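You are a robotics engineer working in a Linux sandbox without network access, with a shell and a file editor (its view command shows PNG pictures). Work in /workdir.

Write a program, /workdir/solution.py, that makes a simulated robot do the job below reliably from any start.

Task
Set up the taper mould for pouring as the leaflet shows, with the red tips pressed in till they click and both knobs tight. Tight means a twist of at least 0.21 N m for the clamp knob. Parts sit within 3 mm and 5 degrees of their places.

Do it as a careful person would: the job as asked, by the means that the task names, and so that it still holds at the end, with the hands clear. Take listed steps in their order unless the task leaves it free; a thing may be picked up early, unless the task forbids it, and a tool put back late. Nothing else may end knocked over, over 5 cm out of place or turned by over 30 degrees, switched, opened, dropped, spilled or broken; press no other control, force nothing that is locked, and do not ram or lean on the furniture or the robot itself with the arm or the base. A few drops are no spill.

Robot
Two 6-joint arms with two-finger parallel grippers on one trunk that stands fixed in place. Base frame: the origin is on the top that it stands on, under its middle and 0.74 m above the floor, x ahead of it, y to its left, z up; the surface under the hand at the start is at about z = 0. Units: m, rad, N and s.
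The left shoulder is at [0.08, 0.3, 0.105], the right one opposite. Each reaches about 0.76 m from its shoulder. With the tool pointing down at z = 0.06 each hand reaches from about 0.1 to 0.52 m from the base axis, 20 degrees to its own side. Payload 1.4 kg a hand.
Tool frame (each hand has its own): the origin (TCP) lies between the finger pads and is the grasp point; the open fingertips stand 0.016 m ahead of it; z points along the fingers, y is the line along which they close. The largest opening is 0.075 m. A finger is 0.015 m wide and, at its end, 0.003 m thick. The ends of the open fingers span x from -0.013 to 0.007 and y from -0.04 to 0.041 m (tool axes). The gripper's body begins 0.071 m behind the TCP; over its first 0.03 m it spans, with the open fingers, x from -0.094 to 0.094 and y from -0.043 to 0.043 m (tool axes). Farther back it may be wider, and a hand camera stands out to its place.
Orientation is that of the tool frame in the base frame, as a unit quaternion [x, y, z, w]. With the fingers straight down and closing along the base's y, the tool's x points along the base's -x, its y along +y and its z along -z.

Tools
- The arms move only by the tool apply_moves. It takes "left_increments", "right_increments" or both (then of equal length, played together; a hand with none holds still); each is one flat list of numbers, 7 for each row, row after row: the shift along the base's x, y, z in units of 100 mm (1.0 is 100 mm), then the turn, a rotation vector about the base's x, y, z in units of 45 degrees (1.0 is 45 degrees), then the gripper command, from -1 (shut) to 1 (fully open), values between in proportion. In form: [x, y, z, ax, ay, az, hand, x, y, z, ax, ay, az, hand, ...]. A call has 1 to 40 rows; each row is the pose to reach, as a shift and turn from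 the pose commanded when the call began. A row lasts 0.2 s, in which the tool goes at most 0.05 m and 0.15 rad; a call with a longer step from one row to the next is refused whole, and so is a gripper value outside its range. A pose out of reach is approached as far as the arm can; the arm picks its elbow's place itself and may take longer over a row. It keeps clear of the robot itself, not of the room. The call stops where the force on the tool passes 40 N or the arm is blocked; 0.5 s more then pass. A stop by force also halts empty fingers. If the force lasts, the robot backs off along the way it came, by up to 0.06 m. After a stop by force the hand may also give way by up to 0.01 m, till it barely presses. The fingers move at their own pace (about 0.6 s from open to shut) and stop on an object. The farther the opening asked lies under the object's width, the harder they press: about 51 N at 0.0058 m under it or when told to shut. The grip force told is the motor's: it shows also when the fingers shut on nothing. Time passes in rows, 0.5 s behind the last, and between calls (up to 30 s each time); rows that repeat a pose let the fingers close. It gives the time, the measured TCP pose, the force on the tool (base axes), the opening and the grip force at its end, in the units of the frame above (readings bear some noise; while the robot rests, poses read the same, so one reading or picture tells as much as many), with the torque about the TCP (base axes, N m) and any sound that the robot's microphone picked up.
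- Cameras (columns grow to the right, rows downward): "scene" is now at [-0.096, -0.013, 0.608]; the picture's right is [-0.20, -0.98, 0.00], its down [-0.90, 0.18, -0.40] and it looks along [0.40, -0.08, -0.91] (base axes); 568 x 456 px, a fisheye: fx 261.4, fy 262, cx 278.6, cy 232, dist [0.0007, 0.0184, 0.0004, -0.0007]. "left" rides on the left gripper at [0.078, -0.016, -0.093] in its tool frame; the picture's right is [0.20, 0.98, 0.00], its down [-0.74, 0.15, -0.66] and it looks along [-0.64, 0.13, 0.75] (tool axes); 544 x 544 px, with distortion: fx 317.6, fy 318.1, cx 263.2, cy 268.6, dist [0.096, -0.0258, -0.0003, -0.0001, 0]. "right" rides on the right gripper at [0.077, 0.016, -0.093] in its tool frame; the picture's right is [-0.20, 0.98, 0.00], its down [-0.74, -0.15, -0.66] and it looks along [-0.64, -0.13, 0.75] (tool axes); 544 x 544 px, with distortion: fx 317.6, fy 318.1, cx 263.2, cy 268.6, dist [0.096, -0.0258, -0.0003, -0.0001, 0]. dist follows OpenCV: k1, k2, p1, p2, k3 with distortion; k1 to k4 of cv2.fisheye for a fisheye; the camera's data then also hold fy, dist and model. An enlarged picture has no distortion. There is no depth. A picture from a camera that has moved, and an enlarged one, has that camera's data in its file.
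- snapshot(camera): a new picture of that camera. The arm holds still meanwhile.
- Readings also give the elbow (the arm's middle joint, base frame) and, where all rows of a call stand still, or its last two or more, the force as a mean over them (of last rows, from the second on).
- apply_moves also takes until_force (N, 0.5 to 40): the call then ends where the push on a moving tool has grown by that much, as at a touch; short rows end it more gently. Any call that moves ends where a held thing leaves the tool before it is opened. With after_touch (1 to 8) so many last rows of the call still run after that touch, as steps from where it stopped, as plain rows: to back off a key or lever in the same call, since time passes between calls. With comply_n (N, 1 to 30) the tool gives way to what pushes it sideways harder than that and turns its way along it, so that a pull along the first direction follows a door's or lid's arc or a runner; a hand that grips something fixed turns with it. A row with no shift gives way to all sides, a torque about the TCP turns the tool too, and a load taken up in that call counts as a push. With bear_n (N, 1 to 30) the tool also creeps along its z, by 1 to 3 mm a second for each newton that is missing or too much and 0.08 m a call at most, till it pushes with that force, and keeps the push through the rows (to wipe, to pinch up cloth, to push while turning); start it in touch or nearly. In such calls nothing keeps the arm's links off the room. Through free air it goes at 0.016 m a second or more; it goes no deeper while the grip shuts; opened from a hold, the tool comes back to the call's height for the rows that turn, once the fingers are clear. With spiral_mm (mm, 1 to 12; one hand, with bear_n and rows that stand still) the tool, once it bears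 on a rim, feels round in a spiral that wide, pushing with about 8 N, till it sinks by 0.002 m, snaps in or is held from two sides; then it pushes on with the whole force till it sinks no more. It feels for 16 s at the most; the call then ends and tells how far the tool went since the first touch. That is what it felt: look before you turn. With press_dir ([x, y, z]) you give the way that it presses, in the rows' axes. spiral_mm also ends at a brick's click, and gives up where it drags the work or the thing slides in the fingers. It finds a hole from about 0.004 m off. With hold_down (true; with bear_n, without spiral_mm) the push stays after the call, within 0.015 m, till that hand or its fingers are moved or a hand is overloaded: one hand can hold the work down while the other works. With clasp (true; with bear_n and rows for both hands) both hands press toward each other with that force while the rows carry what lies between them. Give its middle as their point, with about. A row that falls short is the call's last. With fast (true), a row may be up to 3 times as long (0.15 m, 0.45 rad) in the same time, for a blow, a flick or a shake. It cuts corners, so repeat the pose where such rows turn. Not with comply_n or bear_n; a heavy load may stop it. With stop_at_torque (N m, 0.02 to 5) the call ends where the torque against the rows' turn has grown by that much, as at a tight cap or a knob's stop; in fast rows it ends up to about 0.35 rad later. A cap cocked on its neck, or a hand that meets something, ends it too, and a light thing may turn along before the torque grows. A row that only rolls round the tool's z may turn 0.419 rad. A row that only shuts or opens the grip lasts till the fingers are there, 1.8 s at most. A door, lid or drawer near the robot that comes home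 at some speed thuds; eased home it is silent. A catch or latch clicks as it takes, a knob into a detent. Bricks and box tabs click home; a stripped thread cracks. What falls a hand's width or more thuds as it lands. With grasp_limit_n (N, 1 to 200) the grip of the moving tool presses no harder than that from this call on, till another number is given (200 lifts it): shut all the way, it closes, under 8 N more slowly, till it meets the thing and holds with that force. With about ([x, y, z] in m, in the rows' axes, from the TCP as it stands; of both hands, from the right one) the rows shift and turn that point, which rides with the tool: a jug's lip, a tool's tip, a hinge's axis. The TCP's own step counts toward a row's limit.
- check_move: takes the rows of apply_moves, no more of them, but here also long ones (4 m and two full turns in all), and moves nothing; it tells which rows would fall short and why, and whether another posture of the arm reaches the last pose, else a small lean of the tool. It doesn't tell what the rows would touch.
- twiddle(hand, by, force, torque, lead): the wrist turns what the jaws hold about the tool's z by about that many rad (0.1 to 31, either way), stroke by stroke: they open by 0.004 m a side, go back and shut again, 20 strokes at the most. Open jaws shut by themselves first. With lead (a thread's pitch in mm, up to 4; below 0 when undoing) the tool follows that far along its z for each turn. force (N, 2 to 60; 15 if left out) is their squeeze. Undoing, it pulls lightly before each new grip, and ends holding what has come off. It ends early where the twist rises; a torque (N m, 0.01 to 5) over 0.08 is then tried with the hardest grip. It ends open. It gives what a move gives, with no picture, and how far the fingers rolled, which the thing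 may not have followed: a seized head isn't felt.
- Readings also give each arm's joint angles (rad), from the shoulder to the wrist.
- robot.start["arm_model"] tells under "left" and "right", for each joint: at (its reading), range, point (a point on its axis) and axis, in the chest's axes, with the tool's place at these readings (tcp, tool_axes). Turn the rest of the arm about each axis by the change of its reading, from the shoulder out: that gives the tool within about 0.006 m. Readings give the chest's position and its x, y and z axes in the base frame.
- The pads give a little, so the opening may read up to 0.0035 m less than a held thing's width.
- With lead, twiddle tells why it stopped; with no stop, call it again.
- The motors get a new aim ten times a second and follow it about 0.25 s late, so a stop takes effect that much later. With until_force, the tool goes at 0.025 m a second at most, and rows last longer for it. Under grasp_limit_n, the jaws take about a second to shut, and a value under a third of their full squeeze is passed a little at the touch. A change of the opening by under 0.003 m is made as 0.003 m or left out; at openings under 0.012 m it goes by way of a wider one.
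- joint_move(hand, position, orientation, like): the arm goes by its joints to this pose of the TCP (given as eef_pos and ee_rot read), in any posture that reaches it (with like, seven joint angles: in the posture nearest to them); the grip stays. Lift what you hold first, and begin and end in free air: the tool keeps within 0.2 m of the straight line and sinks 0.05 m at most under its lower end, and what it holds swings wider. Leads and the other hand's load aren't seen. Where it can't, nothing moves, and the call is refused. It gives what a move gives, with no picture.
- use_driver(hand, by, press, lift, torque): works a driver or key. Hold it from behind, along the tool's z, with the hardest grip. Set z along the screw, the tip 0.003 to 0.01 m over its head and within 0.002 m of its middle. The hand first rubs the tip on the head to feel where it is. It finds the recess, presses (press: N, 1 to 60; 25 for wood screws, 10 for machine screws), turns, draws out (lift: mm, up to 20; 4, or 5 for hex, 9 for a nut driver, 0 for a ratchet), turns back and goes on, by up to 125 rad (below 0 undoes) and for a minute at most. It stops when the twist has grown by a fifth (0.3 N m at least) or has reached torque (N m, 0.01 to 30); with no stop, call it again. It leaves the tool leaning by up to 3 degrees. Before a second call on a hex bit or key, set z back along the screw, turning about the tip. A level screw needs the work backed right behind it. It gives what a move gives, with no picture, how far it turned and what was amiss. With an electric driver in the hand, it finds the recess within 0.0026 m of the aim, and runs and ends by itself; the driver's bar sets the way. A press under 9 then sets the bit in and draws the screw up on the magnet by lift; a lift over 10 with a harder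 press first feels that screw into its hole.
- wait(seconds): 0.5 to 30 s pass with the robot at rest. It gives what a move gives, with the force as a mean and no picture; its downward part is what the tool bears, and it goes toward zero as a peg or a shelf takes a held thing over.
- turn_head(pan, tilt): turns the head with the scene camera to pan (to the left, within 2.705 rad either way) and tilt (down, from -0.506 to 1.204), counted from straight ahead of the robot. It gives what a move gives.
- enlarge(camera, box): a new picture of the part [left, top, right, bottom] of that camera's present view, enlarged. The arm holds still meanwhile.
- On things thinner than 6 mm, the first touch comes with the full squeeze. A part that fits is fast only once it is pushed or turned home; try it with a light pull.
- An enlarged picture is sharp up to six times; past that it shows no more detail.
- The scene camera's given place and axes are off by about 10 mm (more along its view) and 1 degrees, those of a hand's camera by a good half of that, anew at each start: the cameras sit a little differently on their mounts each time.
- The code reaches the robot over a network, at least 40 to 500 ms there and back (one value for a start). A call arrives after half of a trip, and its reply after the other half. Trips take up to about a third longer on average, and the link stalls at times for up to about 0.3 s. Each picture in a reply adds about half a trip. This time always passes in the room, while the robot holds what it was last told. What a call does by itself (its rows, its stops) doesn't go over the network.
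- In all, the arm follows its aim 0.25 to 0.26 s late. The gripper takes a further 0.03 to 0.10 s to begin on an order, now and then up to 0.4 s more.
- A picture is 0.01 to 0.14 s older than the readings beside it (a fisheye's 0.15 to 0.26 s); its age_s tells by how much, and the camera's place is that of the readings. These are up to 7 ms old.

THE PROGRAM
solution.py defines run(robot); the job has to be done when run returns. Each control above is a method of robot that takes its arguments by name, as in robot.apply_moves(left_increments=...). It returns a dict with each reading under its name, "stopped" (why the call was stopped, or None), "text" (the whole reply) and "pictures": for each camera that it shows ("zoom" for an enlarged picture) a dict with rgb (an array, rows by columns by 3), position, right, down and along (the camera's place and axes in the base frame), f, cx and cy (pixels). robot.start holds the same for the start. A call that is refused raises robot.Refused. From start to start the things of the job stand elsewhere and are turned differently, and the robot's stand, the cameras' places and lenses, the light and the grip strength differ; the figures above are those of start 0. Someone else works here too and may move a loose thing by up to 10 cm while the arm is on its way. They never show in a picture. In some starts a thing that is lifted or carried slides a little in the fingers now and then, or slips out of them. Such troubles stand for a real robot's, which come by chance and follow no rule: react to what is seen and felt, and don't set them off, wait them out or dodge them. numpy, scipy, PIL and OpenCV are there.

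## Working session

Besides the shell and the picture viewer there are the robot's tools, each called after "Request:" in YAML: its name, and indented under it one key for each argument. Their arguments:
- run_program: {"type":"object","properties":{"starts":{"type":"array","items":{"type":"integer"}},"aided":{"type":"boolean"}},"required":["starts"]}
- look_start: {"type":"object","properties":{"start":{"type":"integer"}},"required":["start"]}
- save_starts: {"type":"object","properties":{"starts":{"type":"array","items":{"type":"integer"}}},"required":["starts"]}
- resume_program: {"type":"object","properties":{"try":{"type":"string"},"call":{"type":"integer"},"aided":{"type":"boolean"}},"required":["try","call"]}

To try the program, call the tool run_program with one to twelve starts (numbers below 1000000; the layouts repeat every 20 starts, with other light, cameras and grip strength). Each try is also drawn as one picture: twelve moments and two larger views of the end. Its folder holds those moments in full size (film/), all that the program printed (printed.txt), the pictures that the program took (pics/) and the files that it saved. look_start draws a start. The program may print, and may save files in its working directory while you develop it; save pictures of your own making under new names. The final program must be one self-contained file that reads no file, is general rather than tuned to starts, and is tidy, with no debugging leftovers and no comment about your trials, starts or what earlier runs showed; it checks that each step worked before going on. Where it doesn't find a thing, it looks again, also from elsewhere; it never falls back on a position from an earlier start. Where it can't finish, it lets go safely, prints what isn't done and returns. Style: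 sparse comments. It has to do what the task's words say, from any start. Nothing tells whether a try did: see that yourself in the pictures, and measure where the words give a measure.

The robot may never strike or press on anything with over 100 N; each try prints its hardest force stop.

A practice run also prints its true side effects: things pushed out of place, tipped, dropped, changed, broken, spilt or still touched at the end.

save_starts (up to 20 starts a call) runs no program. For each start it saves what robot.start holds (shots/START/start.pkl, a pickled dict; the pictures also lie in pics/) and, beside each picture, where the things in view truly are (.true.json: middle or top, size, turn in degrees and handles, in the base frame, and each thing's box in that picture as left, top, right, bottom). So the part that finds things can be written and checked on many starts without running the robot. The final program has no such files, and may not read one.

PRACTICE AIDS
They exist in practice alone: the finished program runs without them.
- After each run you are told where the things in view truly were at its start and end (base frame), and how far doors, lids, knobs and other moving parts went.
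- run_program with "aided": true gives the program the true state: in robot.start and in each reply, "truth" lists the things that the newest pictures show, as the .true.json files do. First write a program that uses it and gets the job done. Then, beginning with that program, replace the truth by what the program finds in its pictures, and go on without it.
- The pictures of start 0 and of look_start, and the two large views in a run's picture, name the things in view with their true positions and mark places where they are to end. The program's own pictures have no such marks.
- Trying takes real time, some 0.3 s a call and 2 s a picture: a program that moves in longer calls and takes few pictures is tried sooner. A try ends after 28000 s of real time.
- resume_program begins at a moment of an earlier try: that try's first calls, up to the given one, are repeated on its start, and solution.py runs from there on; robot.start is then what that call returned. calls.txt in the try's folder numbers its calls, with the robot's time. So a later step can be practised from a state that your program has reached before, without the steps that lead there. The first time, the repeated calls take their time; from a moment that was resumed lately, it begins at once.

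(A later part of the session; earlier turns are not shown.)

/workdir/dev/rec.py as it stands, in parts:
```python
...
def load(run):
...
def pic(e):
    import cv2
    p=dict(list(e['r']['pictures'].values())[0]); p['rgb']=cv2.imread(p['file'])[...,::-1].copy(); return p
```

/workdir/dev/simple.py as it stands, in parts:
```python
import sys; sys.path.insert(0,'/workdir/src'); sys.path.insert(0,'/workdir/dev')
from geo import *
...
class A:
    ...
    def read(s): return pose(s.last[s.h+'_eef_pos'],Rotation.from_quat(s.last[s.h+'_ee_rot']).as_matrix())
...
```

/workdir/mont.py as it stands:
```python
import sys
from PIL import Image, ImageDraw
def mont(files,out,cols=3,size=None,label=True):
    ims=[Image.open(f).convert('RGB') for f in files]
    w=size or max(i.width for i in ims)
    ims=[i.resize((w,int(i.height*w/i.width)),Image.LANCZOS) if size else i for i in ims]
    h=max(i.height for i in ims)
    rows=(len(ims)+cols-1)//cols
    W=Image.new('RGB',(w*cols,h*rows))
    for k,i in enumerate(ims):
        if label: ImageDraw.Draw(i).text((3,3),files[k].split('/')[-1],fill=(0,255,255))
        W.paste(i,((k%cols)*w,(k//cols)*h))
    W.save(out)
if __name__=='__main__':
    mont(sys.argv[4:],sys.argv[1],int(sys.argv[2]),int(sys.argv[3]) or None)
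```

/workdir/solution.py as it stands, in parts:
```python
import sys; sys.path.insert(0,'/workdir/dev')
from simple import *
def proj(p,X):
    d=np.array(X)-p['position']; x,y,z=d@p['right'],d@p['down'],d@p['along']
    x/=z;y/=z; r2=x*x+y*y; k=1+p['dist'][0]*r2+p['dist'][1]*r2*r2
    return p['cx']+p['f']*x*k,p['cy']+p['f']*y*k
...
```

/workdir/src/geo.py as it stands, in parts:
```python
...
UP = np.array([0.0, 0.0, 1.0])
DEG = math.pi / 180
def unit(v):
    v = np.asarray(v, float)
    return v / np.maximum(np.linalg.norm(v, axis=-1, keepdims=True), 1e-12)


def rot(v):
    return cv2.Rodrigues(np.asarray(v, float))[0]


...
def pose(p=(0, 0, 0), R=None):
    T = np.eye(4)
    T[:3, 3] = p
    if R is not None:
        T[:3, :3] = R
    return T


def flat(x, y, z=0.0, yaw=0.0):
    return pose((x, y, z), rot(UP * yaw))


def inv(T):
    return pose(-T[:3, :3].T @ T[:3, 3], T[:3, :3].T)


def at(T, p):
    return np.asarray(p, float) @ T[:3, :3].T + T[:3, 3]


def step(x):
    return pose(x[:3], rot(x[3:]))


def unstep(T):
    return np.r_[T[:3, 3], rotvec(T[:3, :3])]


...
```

View /workdir/pics/m.png

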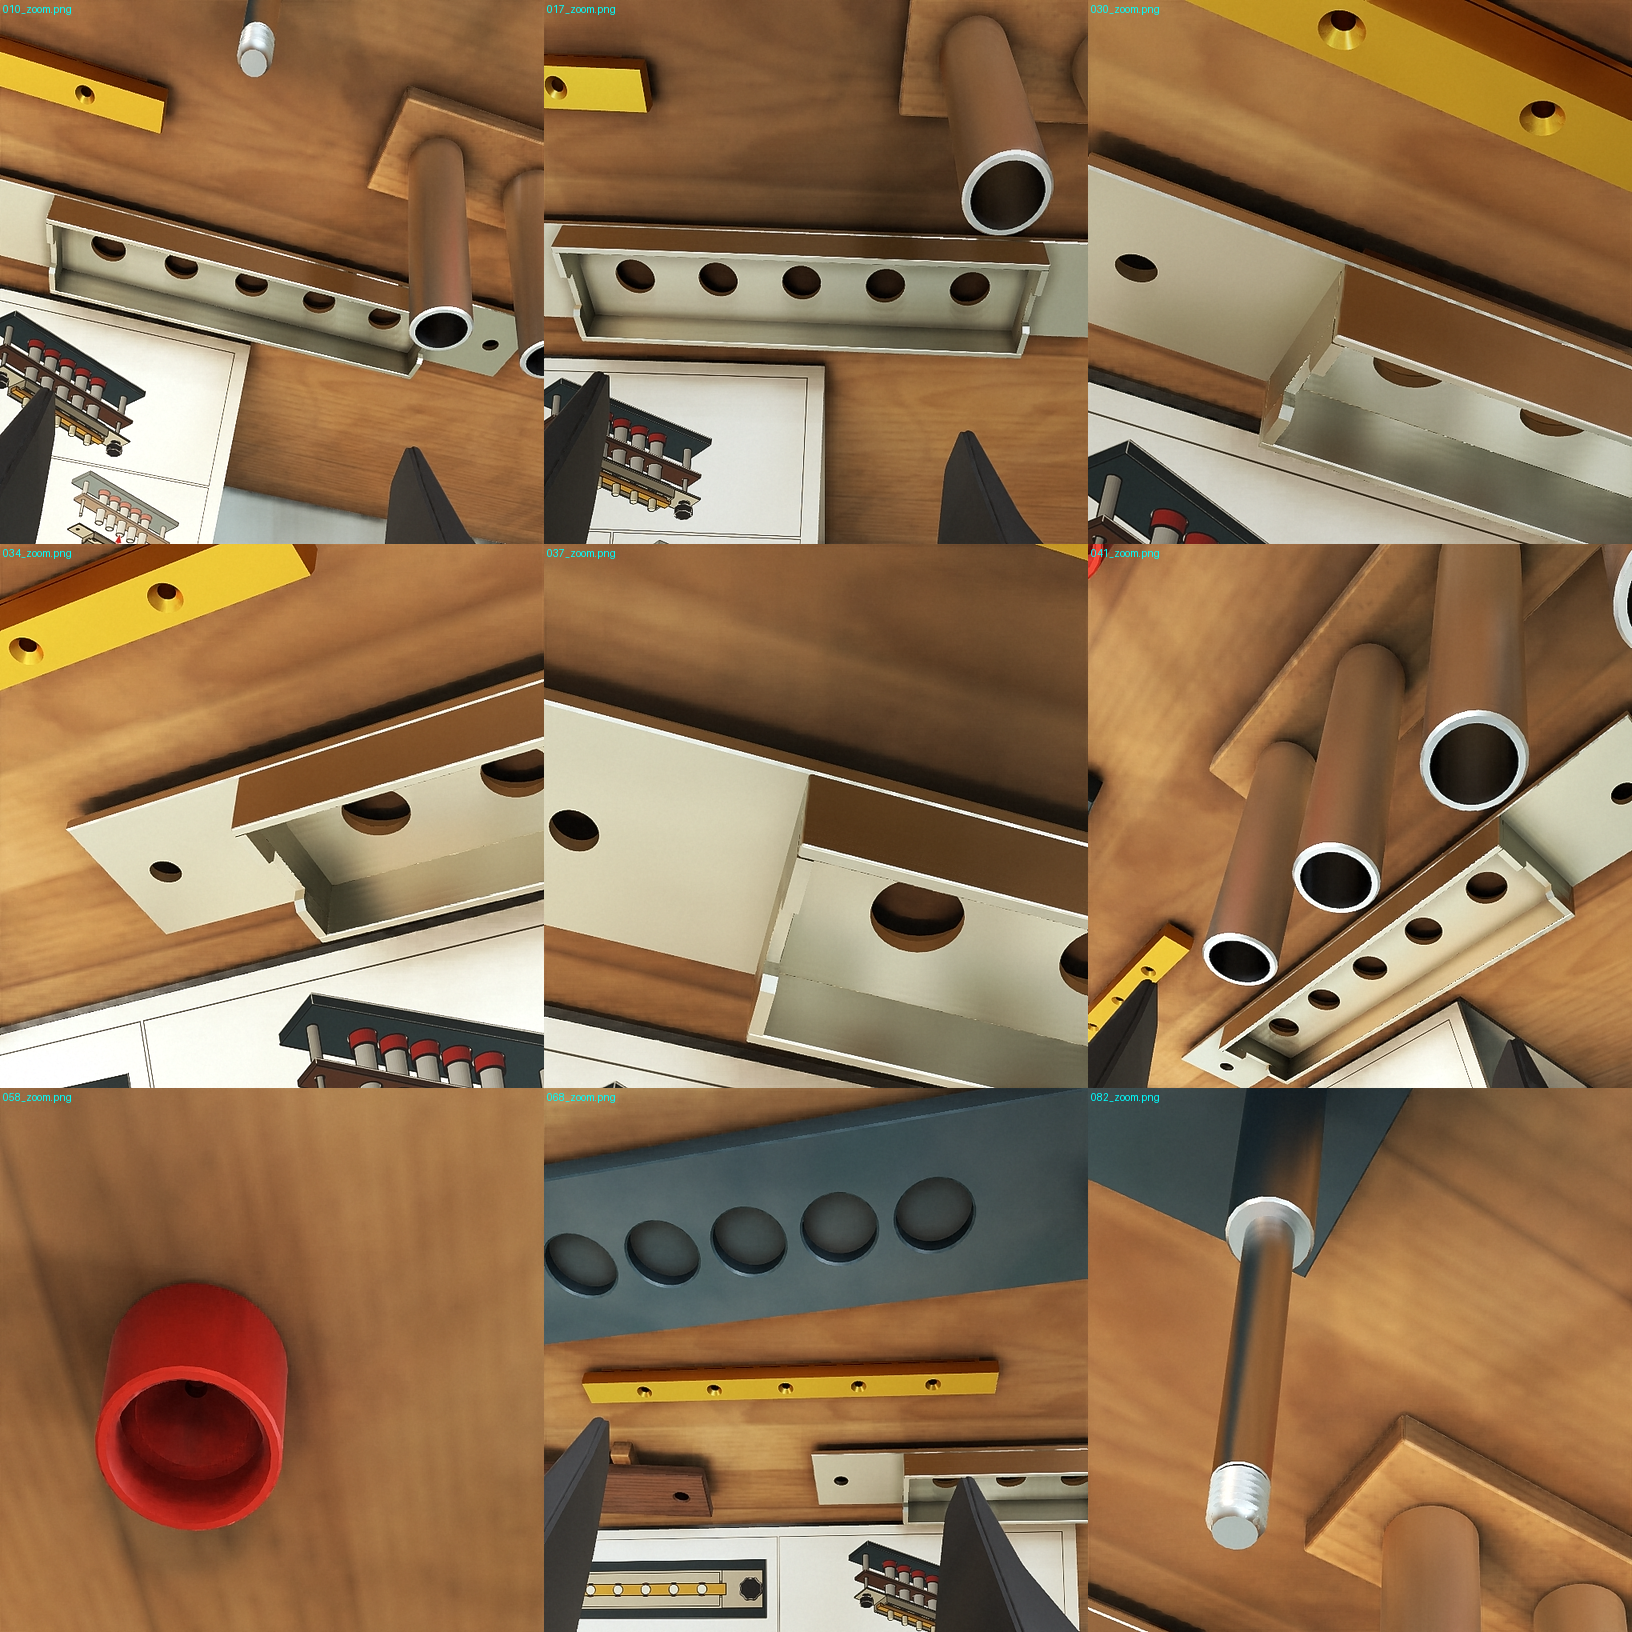

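View /workdir/pics/m2.png

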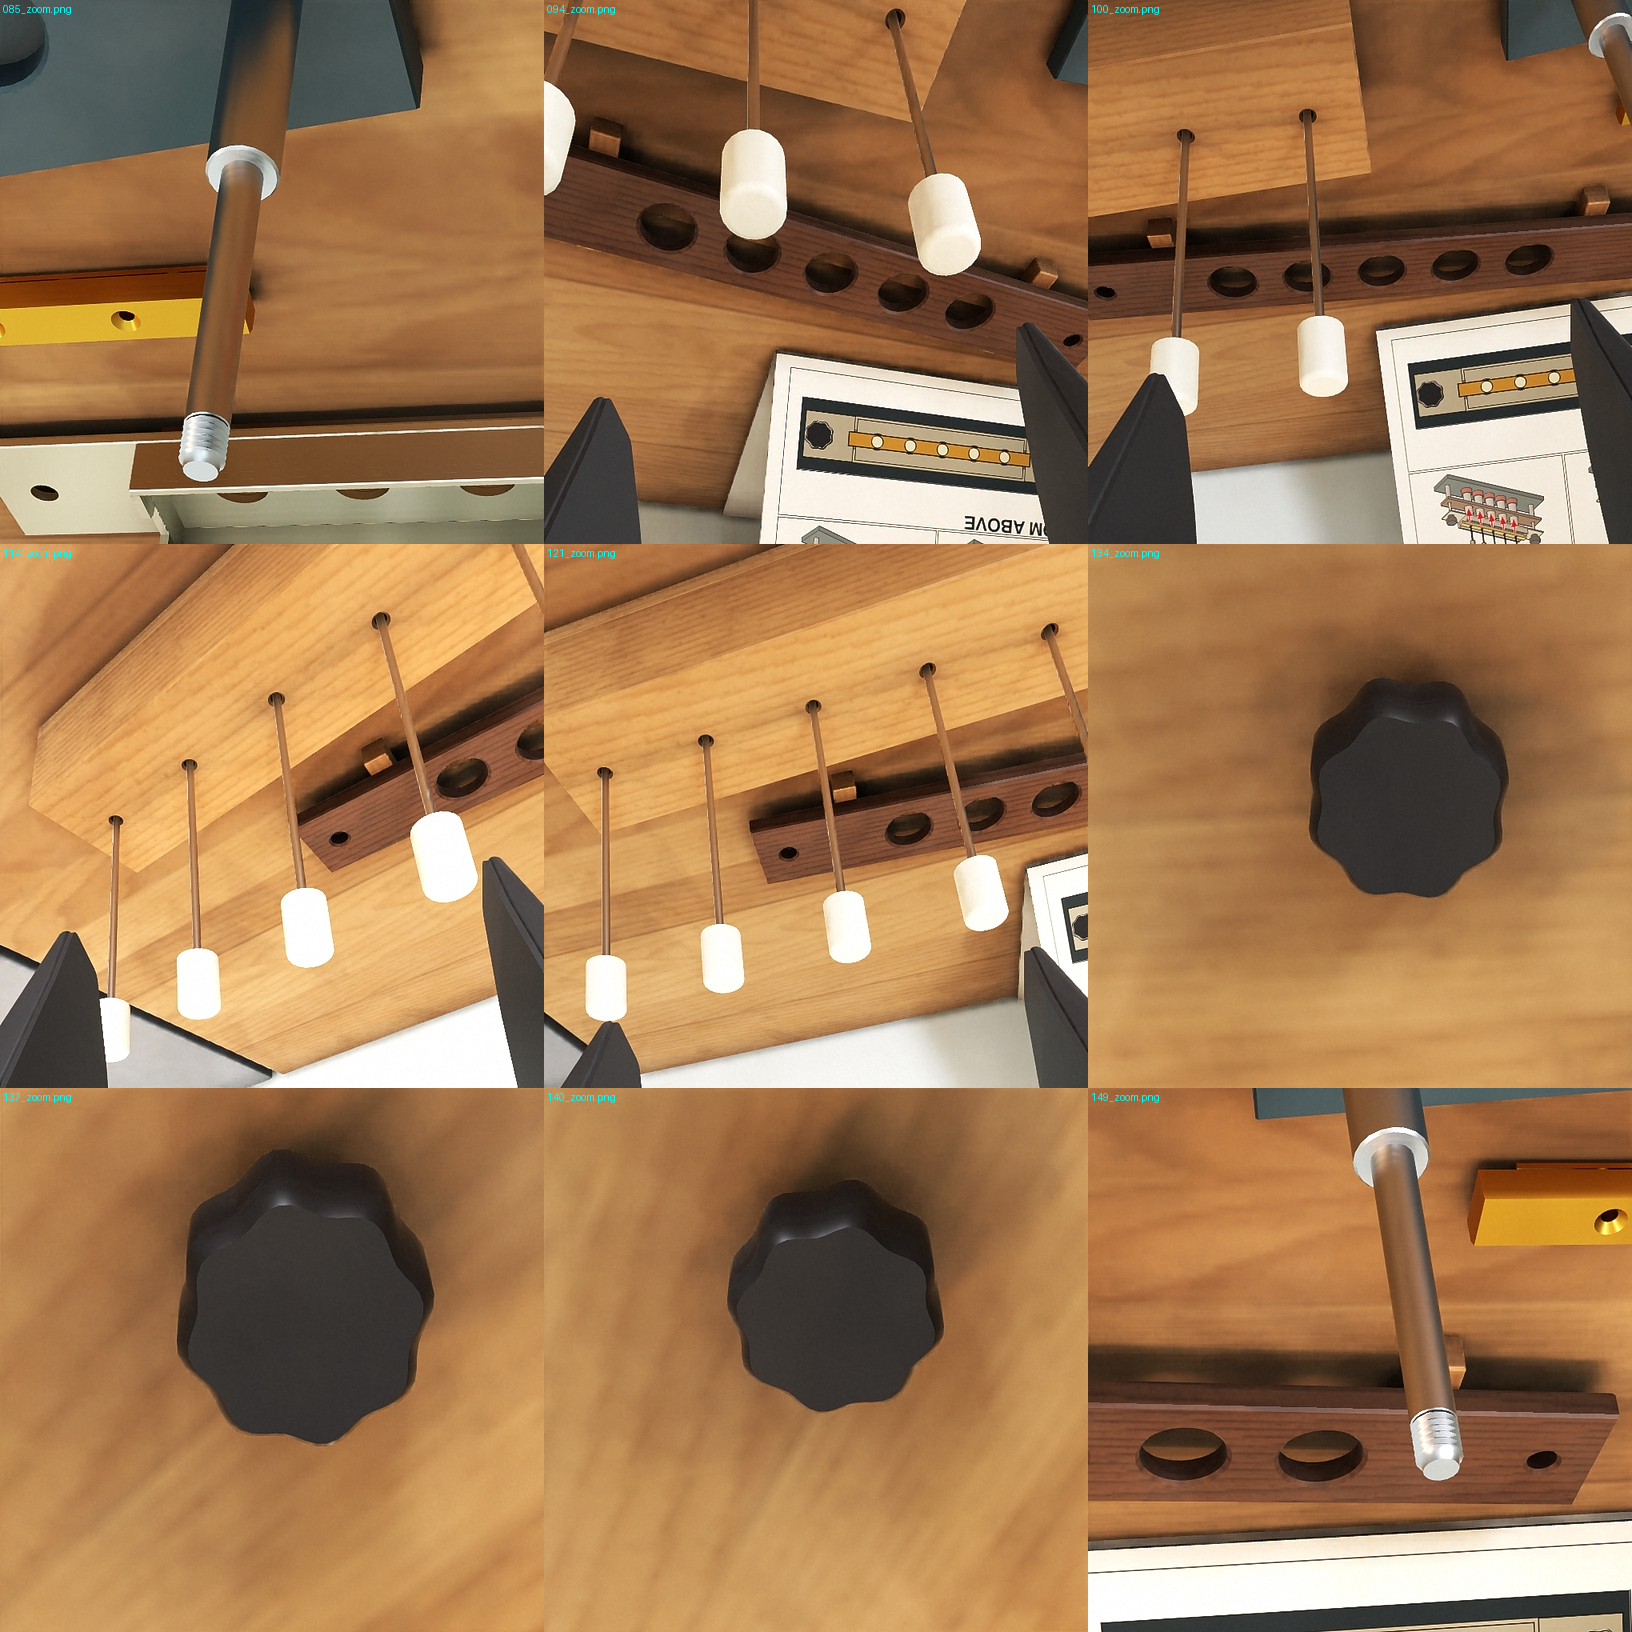

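```bash
cd /workdir
cat > src/vision.py <<'E'

# ---------------------------------------------------------------- pictures and edge models

# What marks the inner side of an edge, as weights on the relative change of red, green and blue.
ANY = (0.0, 0.0, 0.0)
LIGHT = (0.58, 0.58, 0.58)
DARK = (-0.58, -0.58, -0.58)
RED = (1.0, -0.8, -0.2)
BLUE = (-1.0, 0.2, 0.8)
GOLD = (0.4, 0.6, -1.0)


class View:
    """A picture with its lens and the camera pose that the robot gave for it."""

    def __init__(self, pic):
        self.rgb = np.asarray(pic["rgb"])
        self.size = np.array(self.rgb.shape[1::-1])
        self.f = np.array([pic["f"], pic.get("fy", pic["f"])], float)
        self.c = np.array([pic["cx"], pic["cy"]], float)
        self.dist = np.array(pic.get("dist", np.zeros(4)), float)
        self.fisheye = pic.get("model") == "fisheye"
        u, _, vt = np.linalg.svd(np.array([pic["right"], pic["down"], pic["along"]], float).T)
        self.given = pose(pic["position"], u @ vt)
        self.soft = cv2.GaussianBlur(self.rgb.astype(np.float32), (0, 0), 0.8)

    def pixel(self, P):
        """Pixels of points in the camera's frame."""
        k = self.dist
        if self.fisheye:
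            r = np.maximum(np.linalg.norm(P[..., :2], axis=-1, keepdims=True), 1e-9)
            a = np.arctan2(r, P[..., 2:])
            b = a * a
            return self.c + self.f * P[..., :2] / r * a * (1 + b * (k[0] + b * (k[1] + b * (k[2] + b * k[3]))))
        p = P[..., :2] / np.maximum(P[..., 2:], 1e-4)
        b = np.minimum((p * p).sum(-1, keepdims=True), 2.0)
        return self.c + self.f * p * (1 + b * (k[0] + b * k[1]))

    def ray(self, uv):
        goal = (np.asarray(uv, float) - self.c) / self.f
        k, p = self.dist, goal
        for _ in range(8):
            b = (p * p).sum(-1, keepdims=True)
            p = goal / (1 + b * (k[0] + b * (k[1] + self.fisheye * b * (k[2] + b * k[3]))))
        a = np.maximum(np.linalg.norm(p, axis=-1, keepdims=True), 1e-9)
        return unit(np.concatenate([p, a / np.tan(a) if self.fisheye else np.ones_like(a)], -1))

    def inside(self, uv, border=3):
        return ((uv > border) & (uv < self.size - 1 - border)).all(-1)

    def sample(self, uv):
        uv = uv.astype(np.float32)
        return cv2.remap(self.soft, uv[..., 0], uv[..., 1], cv2.INTER_LINEAR, borderMode=cv2.BORDER_REPLICATE)

    def profiles(self, uv, normal, cue, reach):
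        """Edge strength along each normal, in steps of half a pixel."""
        s = np.arange(-2 * reach - 4, 2 * reach + 5) / 2
        line = uv[:, None] + s[None, :, None] * normal[:, None]
        side = normal[:, None, ::-1] * [1.2, -1.2]
        colour = (self.sample(line) + self.sample(line + side) + self.sample(line - side)) / 3
        slope = colour[:, 6:-2] - colour[:, 2:-6]
        level = ndimage.uniform_filter1d(colour, 21, axis=1, mode="nearest")[:, 4:-4] + 14
        slope = slope / level
        strength = np.where(cue.any(1)[:, None], np.einsum("nsk,nk->ns", slope, cue), np.linalg.norm(slope, axis=2))
        return s[4:-4], strength

    def edges(self, uv, normal, cue, reach):
        """Offset to the likeliest edge along each normal, and its strength."""
        s, e = self.profiles(uv, normal, cue, reach)
        mid = e[:, 1:-1]
        peak = (mid >= e[:, :-2]) & (mid > e[:, 2:]) & (mid > 0.03)
        worth = peak * np.minimum(mid, 0.5) * np.exp(-0.5 * (s[1:-1] / (0.7 * reach)) ** 2)
        n, k = np.arange(len(uv)), worth.argmax(1)
        a, b, c = e[n, k], e[n, k + 1], e[n, k + 2]
        return s[k + 1] + 0.25 * (c - a) / np.maximum(2 * b - a - c, 1e-9), b * peak[n, k]


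class Shape:
    """Edges and solids of a part in its own frame, in millimetres; z is up from its foot."""

    def __init__(self):
        self.parts, self.rods, self.boxes, self.drums = [], [], [], []

    def add(self, points, tangents, inward, cue, weight):
        n = len(points)
        self.parts.append((np.asarray(points, float) / 1000, np.broadcast_to(tangents, (n, 3)),
                           np.broadcast_to(inward, (n, 3)), np.tile(cue, (n, 1)), np.full(n, float(weight))))
        return self

    def line(self, a, b, inward=UP, cue=ANY, weight=1.0, n=None):
        a, b = np.array(a, float), np.array(b, float)
        n = n or max(3, round(np.linalg.norm(b - a) / 5))
        return self.add(a + (b - a) * ((np.arange(n) + 0.5) / n)[:, None], unit(b - a), inward, cue, weight)

    def frame(self, x, y, z, cue=ANY, weight=1.0):
        for s in (-1, 1):
            self.line((-x, s * y, z), (x, s * y, z), (0, -s, 0), cue, weight)
            self.line((s * x, -y, z), (s * x, y, z), (-s, 0, 0), cue, weight, n=12)
        return self

    def ring(self, x, y, z, r, cue=ANY, weight=1.0, n=24, side=0):
        """A level circle; side -1 keeps only its half toward the eye, 1 the far half."""
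        a = (np.arange(n) + 0.5) * 2 * math.pi / n
        out = np.stack([np.cos(a), np.sin(a), 0 * a], 1)
        return self.add(r * out + [x, y, z], np.cross(UP, out), -out, cue, weight)

    def rod(self, x, y, z0, z1, r, cue=ANY, weight=1.0, n=10):
        """The two sides of an upright cylinder."""
        self.rods.append((np.array([x, y]) / 1000, (z0 + (z1 - z0) * (np.arange(n) + 0.5) / n) / 1000, r / 1000,
                          cue, weight))
        return self

    def box(self, x0, x1, y0, y1, z0, z1):
        self.boxes.append(np.array([[x0, y0, z0], [x1, y1, z1]]) / 1000)
        return self

    def drum(self, x, y, z0, z1, r):
        self.drums.append(np.array([x, y, z0, z1, r]) / 1000)
        return self

    def outline(self, eye):
        """Points, tangents, inward directions, cues and weights of the edges as seen from eye."""
        parts = list(self.parts)
        for centre, zs, r, cue, weight in self.rods:
            d = eye[:2] - centre
            far = max(np.linalg.norm(d), 1.01 * r)
            for s in (-1, 1):
                a = math.atan2(d[1], d[0]) + s * math.acos(r / far)
                out, n = np.array([math.cos(a), math.sin(a), 0]), len(zs)
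                parts.append((np.r_[centre, 0] + r * out + zs[:, None] * UP, np.tile(UP, (n, 1)),
                              np.tile(-out, (n, 1)), np.tile(cue, (n, 1)), np.full(n, float(weight))))
        return [np.concatenate(column) for column in zip(*parts)]

    def hides(self, P, eye, grow):
        """Which points have a solid, grown by that much, between them and the eye."""
        D = eye - P
        D = np.where(np.abs(D) < 1e-9, 1e-9, D)
        hidden = np.zeros(len(P), bool)
        for low, high in self.boxes:
            a, b = (low - grow - P) / D, (high + grow - P) / D
            hidden |= np.maximum(np.minimum(a, b).max(1), 0) < np.minimum(np.maximum(a, b).min(1), 1)
        dd = (D[:, :2] ** 2).sum(1)
        for x, y, z0, z1, r in self.drums:
            o = P[:, :2] - [x, y]
            mid = -(o * D[:, :2]).sum(1) / dd
            half = np.sqrt(np.maximum(mid ** 2 - ((o * o).sum(1) - (r + grow) ** 2) / dd, 0))
            a, b = (z0 - grow - P[:, 2]) / D[:, 2], (z1 + grow - P[:, 2]) / D[:, 2]
            hidden |= (np.maximum(np.maximum(mid - half, np.minimum(a, b)), 0)
                       < np.minimum(np.minimum(mid + half, np.maximum(a, b)), 1))
        return hidden
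E
cat > dev/meas.py <<'E'
# dev: bundle fit of part dimensions
import sys; sys.path.insert(0,'/workdir/src'); sys.path.insert(0,'/workdir/dev')
exec(open('/workdir/src/geo.py').read()); exec(open('/workdir/src/vision.py').read())
import rec
np.set_printoptions(precision=3,suppress=True,linewidth=220)
def proj(v,M,S,keep=None):
    eye=inv(M)[:3,3]; P,t,inw,cue,w=S.outline(eye)
    Pc=at(M,P); uv=v.pixel(Pc)
    if keep is not None: return uv[keep]
    d=v.pixel(at(M,P+1e-4*t))-uv; n=unit(d[:,::-1]*[1,-1])
    n*=np.sign(((v.pixel(at(M,P+1e-4*inw))-uv)*n).sum(1))[:,None]+1e-9
    ok=v.inside(uv)&~S.hides(P,eye,-0.0004)&(Pc[:,2]>0.02)
    return uv,n,cue,w,ok,Pc
def coarse(v,M,S,R=45):
    uv,n,cue,w,ok,Pc=proj(v,M,S); uv,n,cue=uv[ok],n[ok],cue[ok]
    best=[]
    for ang in np.arange(-4,4.1,1)*DEG:
        c=uv.mean(0); Rm=np.array([[np.cos(ang),-np.sin(ang)],[np.sin(ang),np.cos(ang)]]); u2=(uv-c)@Rm.T+c
        s,e=v.profiles(u2,n,cue,int(R*1.5))
        e=ndimage.maximum_filter1d(np.clip(e,0,0.3),7,axis=1)
        g=np.arange(-R,R+1,1.5); D=np.stack(np.meshgrid(g,g),-1).reshape(-1,2)
        k=np.clip(np.rint((n@D.T-s[0])*2).astype(int),0,len(s)-1)
        best.append((0,0))
    return M
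def maps(v):
    if not hasattr(v,'g'):
        im=cv2.GaussianBlur(v.soft,(0,0),1.0); lv=cv2.GaussianBlur(v.soft,(0,0),3)+14
        v.g=np.stack([cv2.Sobel(im,-1,1,0,ksize=3)/lv/4,cv2.Sobel(im,-1,0,1,ksize=3)/lv/4],-1)
    return v.g
def search(v,M,S,R=50,top=4):
    uv,n,cue,w,ok,Pc=proj(v,M,S); uv,n,cue=uv[ok],n[ok],cue[ok]
    G=maps(v); H,W=G.shape[:2]; G=np.pad(G,((R+2,R+2),(R+2,R+2),(0,0),(0,0)))
    sc=np.zeros((2*R+1,2*R+1),np.float32)
    for (x,y),nn,c in zip(np.rint(uv).astype(int),n,cue):
        p=G[y+2:y+2*R+3,x+2:x+2*R+3]@nn.astype(np.float32)
        e=p@c if c.any() else np.linalg.norm(p,axis=2)
        sc+=cv2.dilate(np.clip(e,0,0.25).astype(np.float32),np.ones((5,5)))
    sc=cv2.GaussianBlur(sc,(0,0),1.5)
    pk=np.argwhere(sc==cv2.dilate(sc,np.ones((11,11)))); pk=pk[np.argsort(-sc[pk[:,0],pk[:,1]])][:top]
    out=[]; c=uv.mean(0)
    for y,x in pk:
        a,b=v.ray(c),v.ray(c+[x-R,y-R]); out.append(pose(R=rot(np.cross(a,b)))@M)
    return out
def track(v,M,S,reaches=(10,8,6,4,3,2,2),prior=(0.02,0.1)):
    M0=M
    for R in reaches:
        uv,n,cue,w,ok,Pc=proj(v,M,S); uv,n,cue,w,Pc=uv[ok],n[ok],cue[ok],w[ok],Pc[ok]
        if len(uv)<10: return M,0
        d,e=v.edges(uv,n,cue,R)
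        g=np.stack([((v.pixel(Pc+1e-5*a)-uv)*n).sum(1)/1e-5 for a in np.eye(3)],1)
        c=Pc.mean(0); J=np.c_[g,np.cross(Pc-c,g)]; x=np.zeros(6)
        for it in range(4):
            r=d-J@x; W=w*np.minimum(e/0.2,1)/(1+(r/(0.25*R))**2)**2
            x=np.linalg.solve(J.T@(J*W[:,None])/(0.25*R)**2+np.diag([prior[0]**-2]*3+[prior[1]**-2]*3),J.T@(W*d)/(0.25*R)**2)
        M=pose(c)@step(x)@pose(-c)@M
    return M,((np.abs(d)<1)*(e>0.06)).mean()
def locate(v,M,S,R=50):
    return max((track(v,m,S) for m in search(v,M,S,R)),key=lambda a:a[1])
def draw(v,M,S,out=None,im=None,k=2):
    uv,n,cue,w,ok,Pc=proj(v,M,S)
    if im is None: im=cv2.resize(v.rgb[...,::-1],None,fx=k,fy=k,interpolation=cv2.INTER_CUBIC)
    for p in uv[ok]: cv2.circle(im,tuple(np.rint(((p+0.5)*k-0.5)*8).astype(int).tolist()),8,(0,255,0),-1,cv2.LINE_AA,3)
    if out: cv2.imwrite(out,im)
    return im
def bundle(vs,Ms,make,dims,free,rounds=(3,2,2,2),lens=False,pw=None):
    dims=dict(dims); Ms=list(Ms); L=np.zeros(5)
    for R in rounds:
        S=make(**dims); nf=len(free)+5*lens; H=np.zeros((nf,nf)); b=np.zeros(nf); per=[]; tot=[]
        Ss=[make(**{**dims,k:dims[k]+0.02}) for k in free]
        for v,M in zip(vs,Ms):
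            uv,n,cue,w,ok,Pc=proj(v,M,S); uv,n,cue,w,Pc=uv[ok],n[ok],cue[ok],w[ok],Pc[ok]
            d,e=v.edges(uv,n,cue,R); W=np.minimum(e/0.2,1)/(1+(d/(0.3*R))**2)**2
            g=np.stack([((v.pixel(Pc+1e-5*a)-uv)*n).sum(1)/1e-5 for a in np.eye(3)],1); c=Pc.mean(0)
            A=np.c_[g,np.cross(Pc-c,g)]
            B=[((proj(v,M,s,ok)-uv)*n).sum(1)/0.02 for s in Ss]
            if lens:
                p=(uv-v.c); r2=((p/v.f)**2).sum(1)
                B+=[p[:,0]*n[:,0]/100,p[:,1]*n[:,1]/100,n[:,0],n[:,1],(p*n).sum(1)*r2/100]
            B=np.array(B).T.reshape(len(d),-1)
            Ai=np.linalg.inv(A.T@(A*W[:,None])+np.diag([1e2]*3+[1e1]*3 if pw is None else pw)); AB=A.T@(B*W[:,None]); Ad=A.T@(W*d)
            H+=B.T@(B*W[:,None])-AB.T@Ai@AB; b+=B.T@(W*d)-AB.T@Ai@Ad; per.append((Ai,AB,Ad,c)); tot.append(np.sqrt((W*d*d).sum()/W.sum()))
        x=np.linalg.solve(H+0.5*np.eye(nf),b)
        for k,a in zip(free,x): dims[k]=round(dims[k]+a,3)
        if lens:
            l=x[-5:]; L+=l
            for v in vs: v.f=v.f*(1+l[:2]/100); v.c=v.c+l[2:4]; v.dist=v.dist+[l[4]/100,0,0,0,0]
        Ms=[pose(c)@step(Ai@(Ad-AB@x))@pose(-c)@M for M,(Ai,AB,Ad,c) in zip(Ms,per)]
    print({k:float(round(dims[k],2)) for k in free},'rms',np.mean(tot).round(3),'lens',L)
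    return dims,Ms
E
cat > dev/m_base.py <<'E'
from meas import *
import pickle
def make(h=14,sp=40,sr=16,px=150,r0=7,z0=70,r1=4,z1=135,r2=2.7,zt=124,y=40,sd=6):
    S=Shape().box(-170,170,-y,y,0,h).frame(170,y,h,BLUE)
    for s in(-1,1):
        S.line((-170,s*y,0),(170,s*y,0),UP,BLUE,n=68).line((s*170,-y,0),(s*170,y,0),UP,BLUE,n=12)
        S.drum(s*px,0,h,z0,r0).drum(s*px,0,z0,z1-2,r1).rod(s*px,0,h,z0,r0,weight=.3).rod(s*px,0,z0,zt,r1,weight=.3).ring(s*px,0,z0,r0,LIGHT,n=16).ring(s*px,0,z1,r2,n=12).rod(s*px,0,zt,z1-2,r1,LIGHT,n=5)
    for i in range(-2,3): S.ring(i*sp,0,h,sr,DARK)
    return S
if __name__=='__main__':
    log=rec.load('005'); B=flat(0.318,0.047,0,-84*DEG)
    S=make(); out={}
    for h in ('left','right'):
        vs=[];Ms=[];es=[]
        for i,e in enumerate(log):
            if e['tag'] and e['tag'][0]=='base' and e['tag'][1]==h:
                v=View(rec.pic(e)); M,q=locate(v,inv(v.given)@B,S)
                print(round(q,2),end=' ')
                if q>0.35: vs.append(v);Ms.append(M);es.append(i)
        print()
        dims=dict(h=14,sp=40,sr=16,px=150,r0=7,z0=70,r1=4,z1=135,r2=2.7,y=40)
        d,Ms=bundle(vs,Ms,make,dims,list(dims),(5,4,4,3,3,2,2,2))
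        d,Ms=bundle(vs,Ms,make,d,list(dims),(3,2,2,2),lens=True)
        draw(vs[3],Ms[3],make(**d),f'/workdir/pics/{h}.png')
        out[h]=(es,Ms)
    pickle.dump(out,open('/workdir/dev/base005.pkl','wb'))
E
cd dev; time python3 m_base.py; cd ..; python3 mont.py pics/m.png 2 900 pics/left.png pics/right.png
```

```text
0.79 0.67 0.66 0.53 0.71 0.7 0.69 0.64 0.66 0.53 0.58 0.57 0.86 0.53 0.42 0.72 0.71 0.72 0.68 0.48 0.64 0.74 
{'h': 11.53, 'sp': 40.07, 'sr': 16.09, 'px': 148.18, 'r0': 6.91, 'z0': 65.52, 'r1': 3.93, 'z1': 131.89, 'r2': 2.92, 'y': 40.28} rms 0.214 lens [0. 0. 0. 0. 0.]
{'h': 11.48, 'sp': 40.06, 'sr': 16.09, 'px': 148.18, 'r0': 6.91, 'z0': 65.84, 'r1': 3.94, 'z1': 132.57, 'r2': 2.96, 'y': 40.32} rms 0.212 lens [-0.245 -0.718 -0.03   1.872  0.042]
0.68 0.77 0.7 0.67 0.69 0.75 0.69 0.68 0.73 0.71 0.73 0.71 0.74 0.62 0.77 0.73 0.71 0.71 0.73 0.69 0.71 0.73 
{'h': 11.97, 'sp': 40.08, 'sr': 15.91, 'px': 148.21, 'r0': 6.93, 'z0': 65.87, 'r1': 3.98, 'z1': 132.04, 'r2': 2.97, 'y': 40.26} rms 0.215 lens [0. 0. 0. 0. 0.]
{'h': 11.86, 'sp': 40.09, 'sr': 15.93, 'px': 148.16, 'r0': 6.93, 'z0': 66.41, 'r1': 3.98, 'z1': 133.29, 'r2': 2.97, 'y': 40.47} rms 0.209 lens [-0.444 -1.262  1.505  1.058 -0.059]
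real	0m18.973s
user	0m18.041s
sys	0m0.564s
```

View /workdir/pics/m.png

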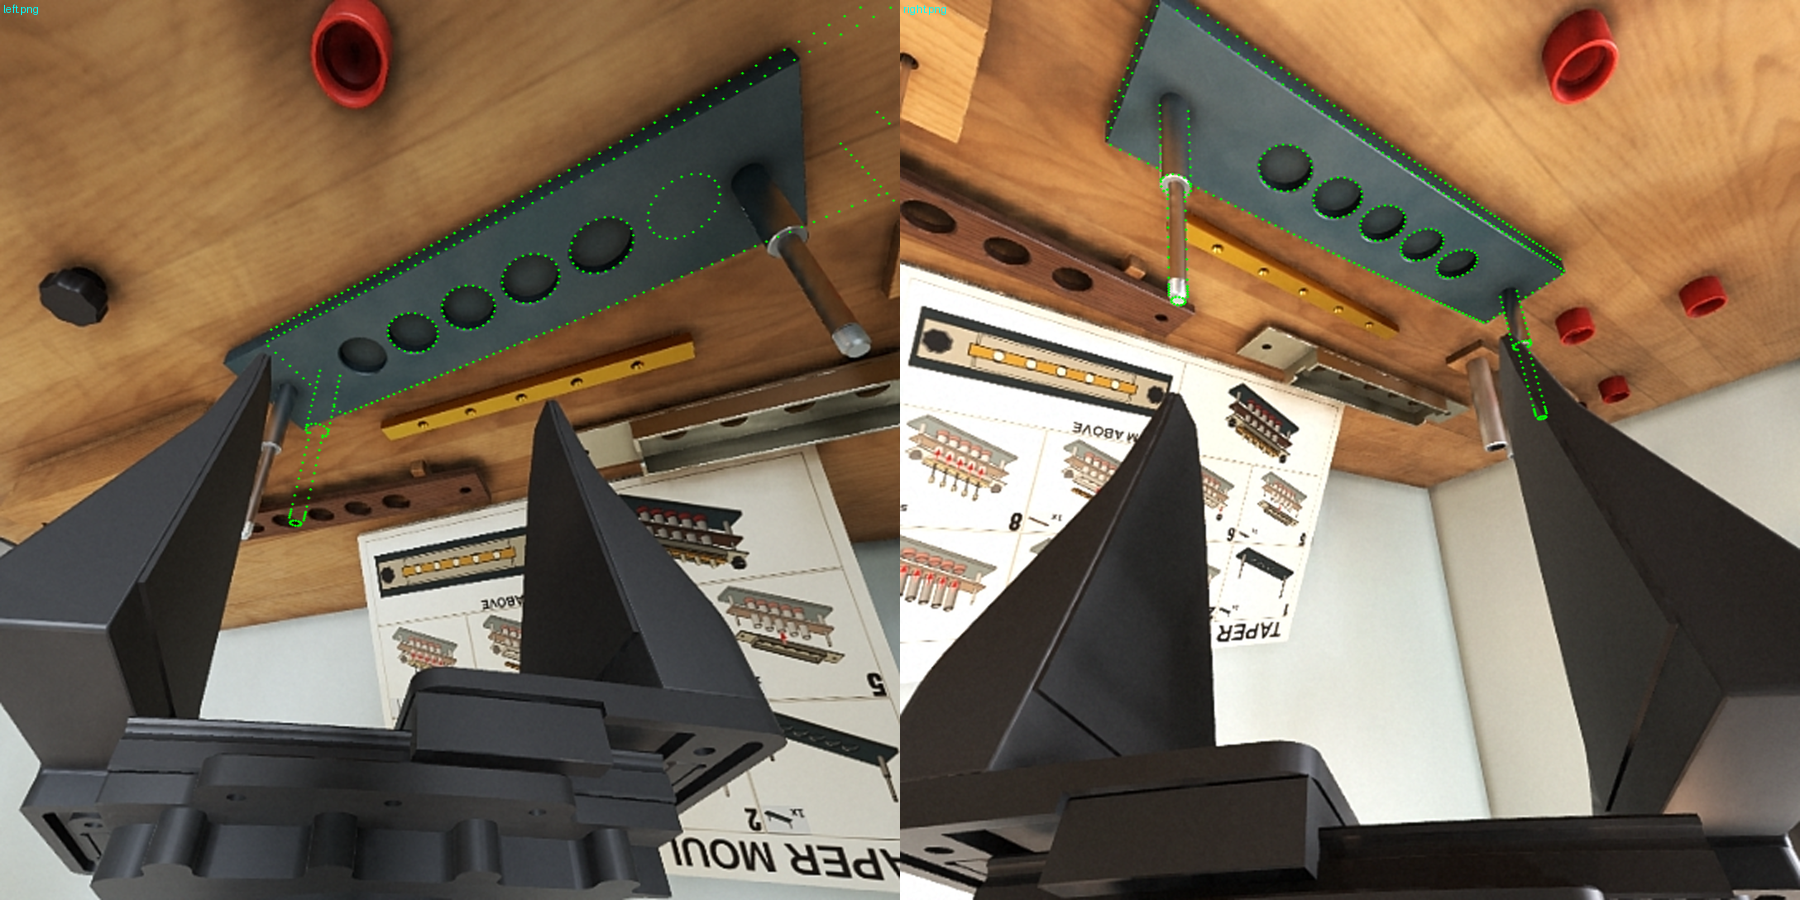

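```bash
cd /workdir/dev; cat > m_base2.py <<'E'
from m_base import *
log=rec.load('005'); B=flat(0.318,0.047,0,-84*DEG)
dims=dict(h=12,sp=40,sr=16,px=148.1,r0=7,z0=66,r1=4,z1=132.3,r2=3,y=40.2)
S=make(**dims); out={}
for h in ('left','right'):
    vs=[];Ms=[];es=[]
    for i,e in enumerate(log):
        if e['tag'] and e['tag'][0]=='base' and e['tag'][1]==h:
            v=View(rec.pic(e)); M,q=locate(v,inv(v.given)@B,S,R=60)
            M,q=max([track(v,M@pose([k*0.04,0,0]),S,(6,4,3,2,2)) for k in(-1,0,1)],key=lambda a:a[1])
            C=B@inv(M); d=unstep(inv(v.given)@C)
            print(h,round(q,2),(d[:3]*1000).round(1),(d[3:]/DEG).round(2))
            if q>0.55: vs.append(v);Ms.append(M);es.append(i)
    out[h]=(es,Ms)
    d,Ms2=bundle(vs,Ms,make,dims,['sr','r0','r1','r2','y','z1','h'],(3,2,2,2),lens=True)
pickle.dump(out,open('/workdir/dev/base005.pkl','wb'))
E
python3 m_base2.py
```

```text
left 0.83 [  6.6  -1.5 -14.6] [ 1.58  0.92 -1.2 ]
left 0.83 [  5.5  -3.1 -15.6] [ 1.38  0.61 -0.78]
left 0.64 [  9.7   3.2 -17.2] [ 2.23  0.68 -1.63]
left 0.79 [  8.6  -1.5 -12.4] [ 1.82  1.36 -0.41]
left 0.83 [  8.2  -1.  -12.2] [1.73 1.32 0.23]
left 0.81 [ 8.6  0.3 -9.7] [1.52 1.87 0.22]
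left 0.78 [  8.8  -1.2 -10.8] [1.77 1.79 0.24]
left 0.71 [  8.1  -2.1 -12.2] [1.81 1.39 0.26]
left 0.73 [  9.1  -1.7 -10.3] [1.69 1.93 0.65]
left 0.81 [  6.9  -1.8 -13.8] [ 1.73  1.03 -0.45]
left 0.72 [  7.3  -1.4 -13. ] [ 1.8   1.18 -0.65]
left 0.81 [  8.   -1.  -12.8] [ 1.88  1.23 -0.58]
left 0.93 [  2.7  -2.6 -15.7] [-0.56  0.83 -1.6 ]
left 0.83 [  6.1  -2.7 -14.1] [ 1.07  0.52 -1.33]
left 0.51 [ 13.1 -10.7 -10.5] [ 0.12  0.04 -0.69]
left 0.83 [  8.2   0.1 -11.2] [ 1.9   1.46 -0.24]
left 0.81 [  8.4  -1.7 -11.5] [1.85 1.83 0.5 ]
left 0.79 [  3.1  -3.7 -15.3] [-0.09  0.86 -1.65]
left 0.79 [  7.9  -4.  -14.6] [ 1.59  0.7  -0.57]
left 0.76 [  8.4  -1.8 -13.3] [ 1.8   1.17 -0.32]
left 0.73 [  9.4  -1.6 -11.1] [1.81 1.73 0.48]
left 0.8 [ 8.7 -1.2 -9.5] [1.38 1.99 0.92]
{'sr': 16.07, 'r0': 6.92, 'r1': 3.94, 'r2': 2.98, 'y': 40.17, 'z1': 132.62, 'h': 11.66} rms 0.207 lens [-0.131 -0.476 -0.143  2.215 -0.165]
right 0.8 [-3.7 -3.   7.8] [ 0.46 -1.99  1.08]
right 0.81 [ 4.4 -3.   4.2] [ 0.97 -1.5   2.38]
right 0.81 [-2.  -3.9  5.8] [ 0.75 -2.02  1.21]
right 0.75 [ 0.4 -4.4  4.7] [ 0.7  -1.9   1.46]
right 0.78 [-0.9 -3.3  6.4] [ 0.6  -2.19  1.3 ]
right 0.8 [-2.3 -3.8  7.6] [ 0.37 -2.18  1.03]
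right 0.74 [-2.5 -1.6 13.6] [-0.41 -2.2   0.7 ]
right 0.76 [-3.1 -2.3  9.9] [ 0.16 -1.91  0.73]
right 0.79 [-1.8 -3.7  7.4] [ 0.27 -1.98  0.99]
right 0.81 [ 1.8 -3.8  4.2] [ 0.96 -1.97  1.57]
right 0.81 [ 1.7 -3.5  3.8] [ 0.91 -1.75  1.93]
right 0.81 [-4.8 -2.7 10.3] [ 0.11 -1.9   0.72]
right 0.81 [ 2.3 -3.8  4.2] [ 0.8  -1.72  1.92]
right 0.69 [-0.1 -3.5  5.6] [ 0.72 -2.09  1.54]
right 0.81 [ 3.6 -3.1  3.3] [ 0.94 -1.68  2.19]
right 0.83 [ 2.5 -3.5  2.3] [ 0.95 -1.86  2.14]
right 0.81 [ 1.7 -3.8  3.4] [ 0.9  -1.55  1.99]
right 0.74 [-4.3 -0.8 12. ] [-0.04 -2.09  0.73]
right 0.77 [-2.3 -3.5  7.8] [ 0.4  -1.97  0.86]
right 0.72 [-2.7 -3.5  7.6] [ 0.34 -1.88  1.12]
right 0.75 [-3.5 -3.8  5.7] [ 0.73 -2.1   1.32]
right 0.76 [-4.7 -3.9  7.3] [ 0.56 -1.64  1.27]
{'sr': 15.91, 'r0': 6.92, 'r1': 3.98, 'r2': 2.96, 'y': 40.41, 'z1': 132.65, 'h': 11.74} rms 0.21 lens [-0.488 -0.892  1.268  1.001 -0.159]
```

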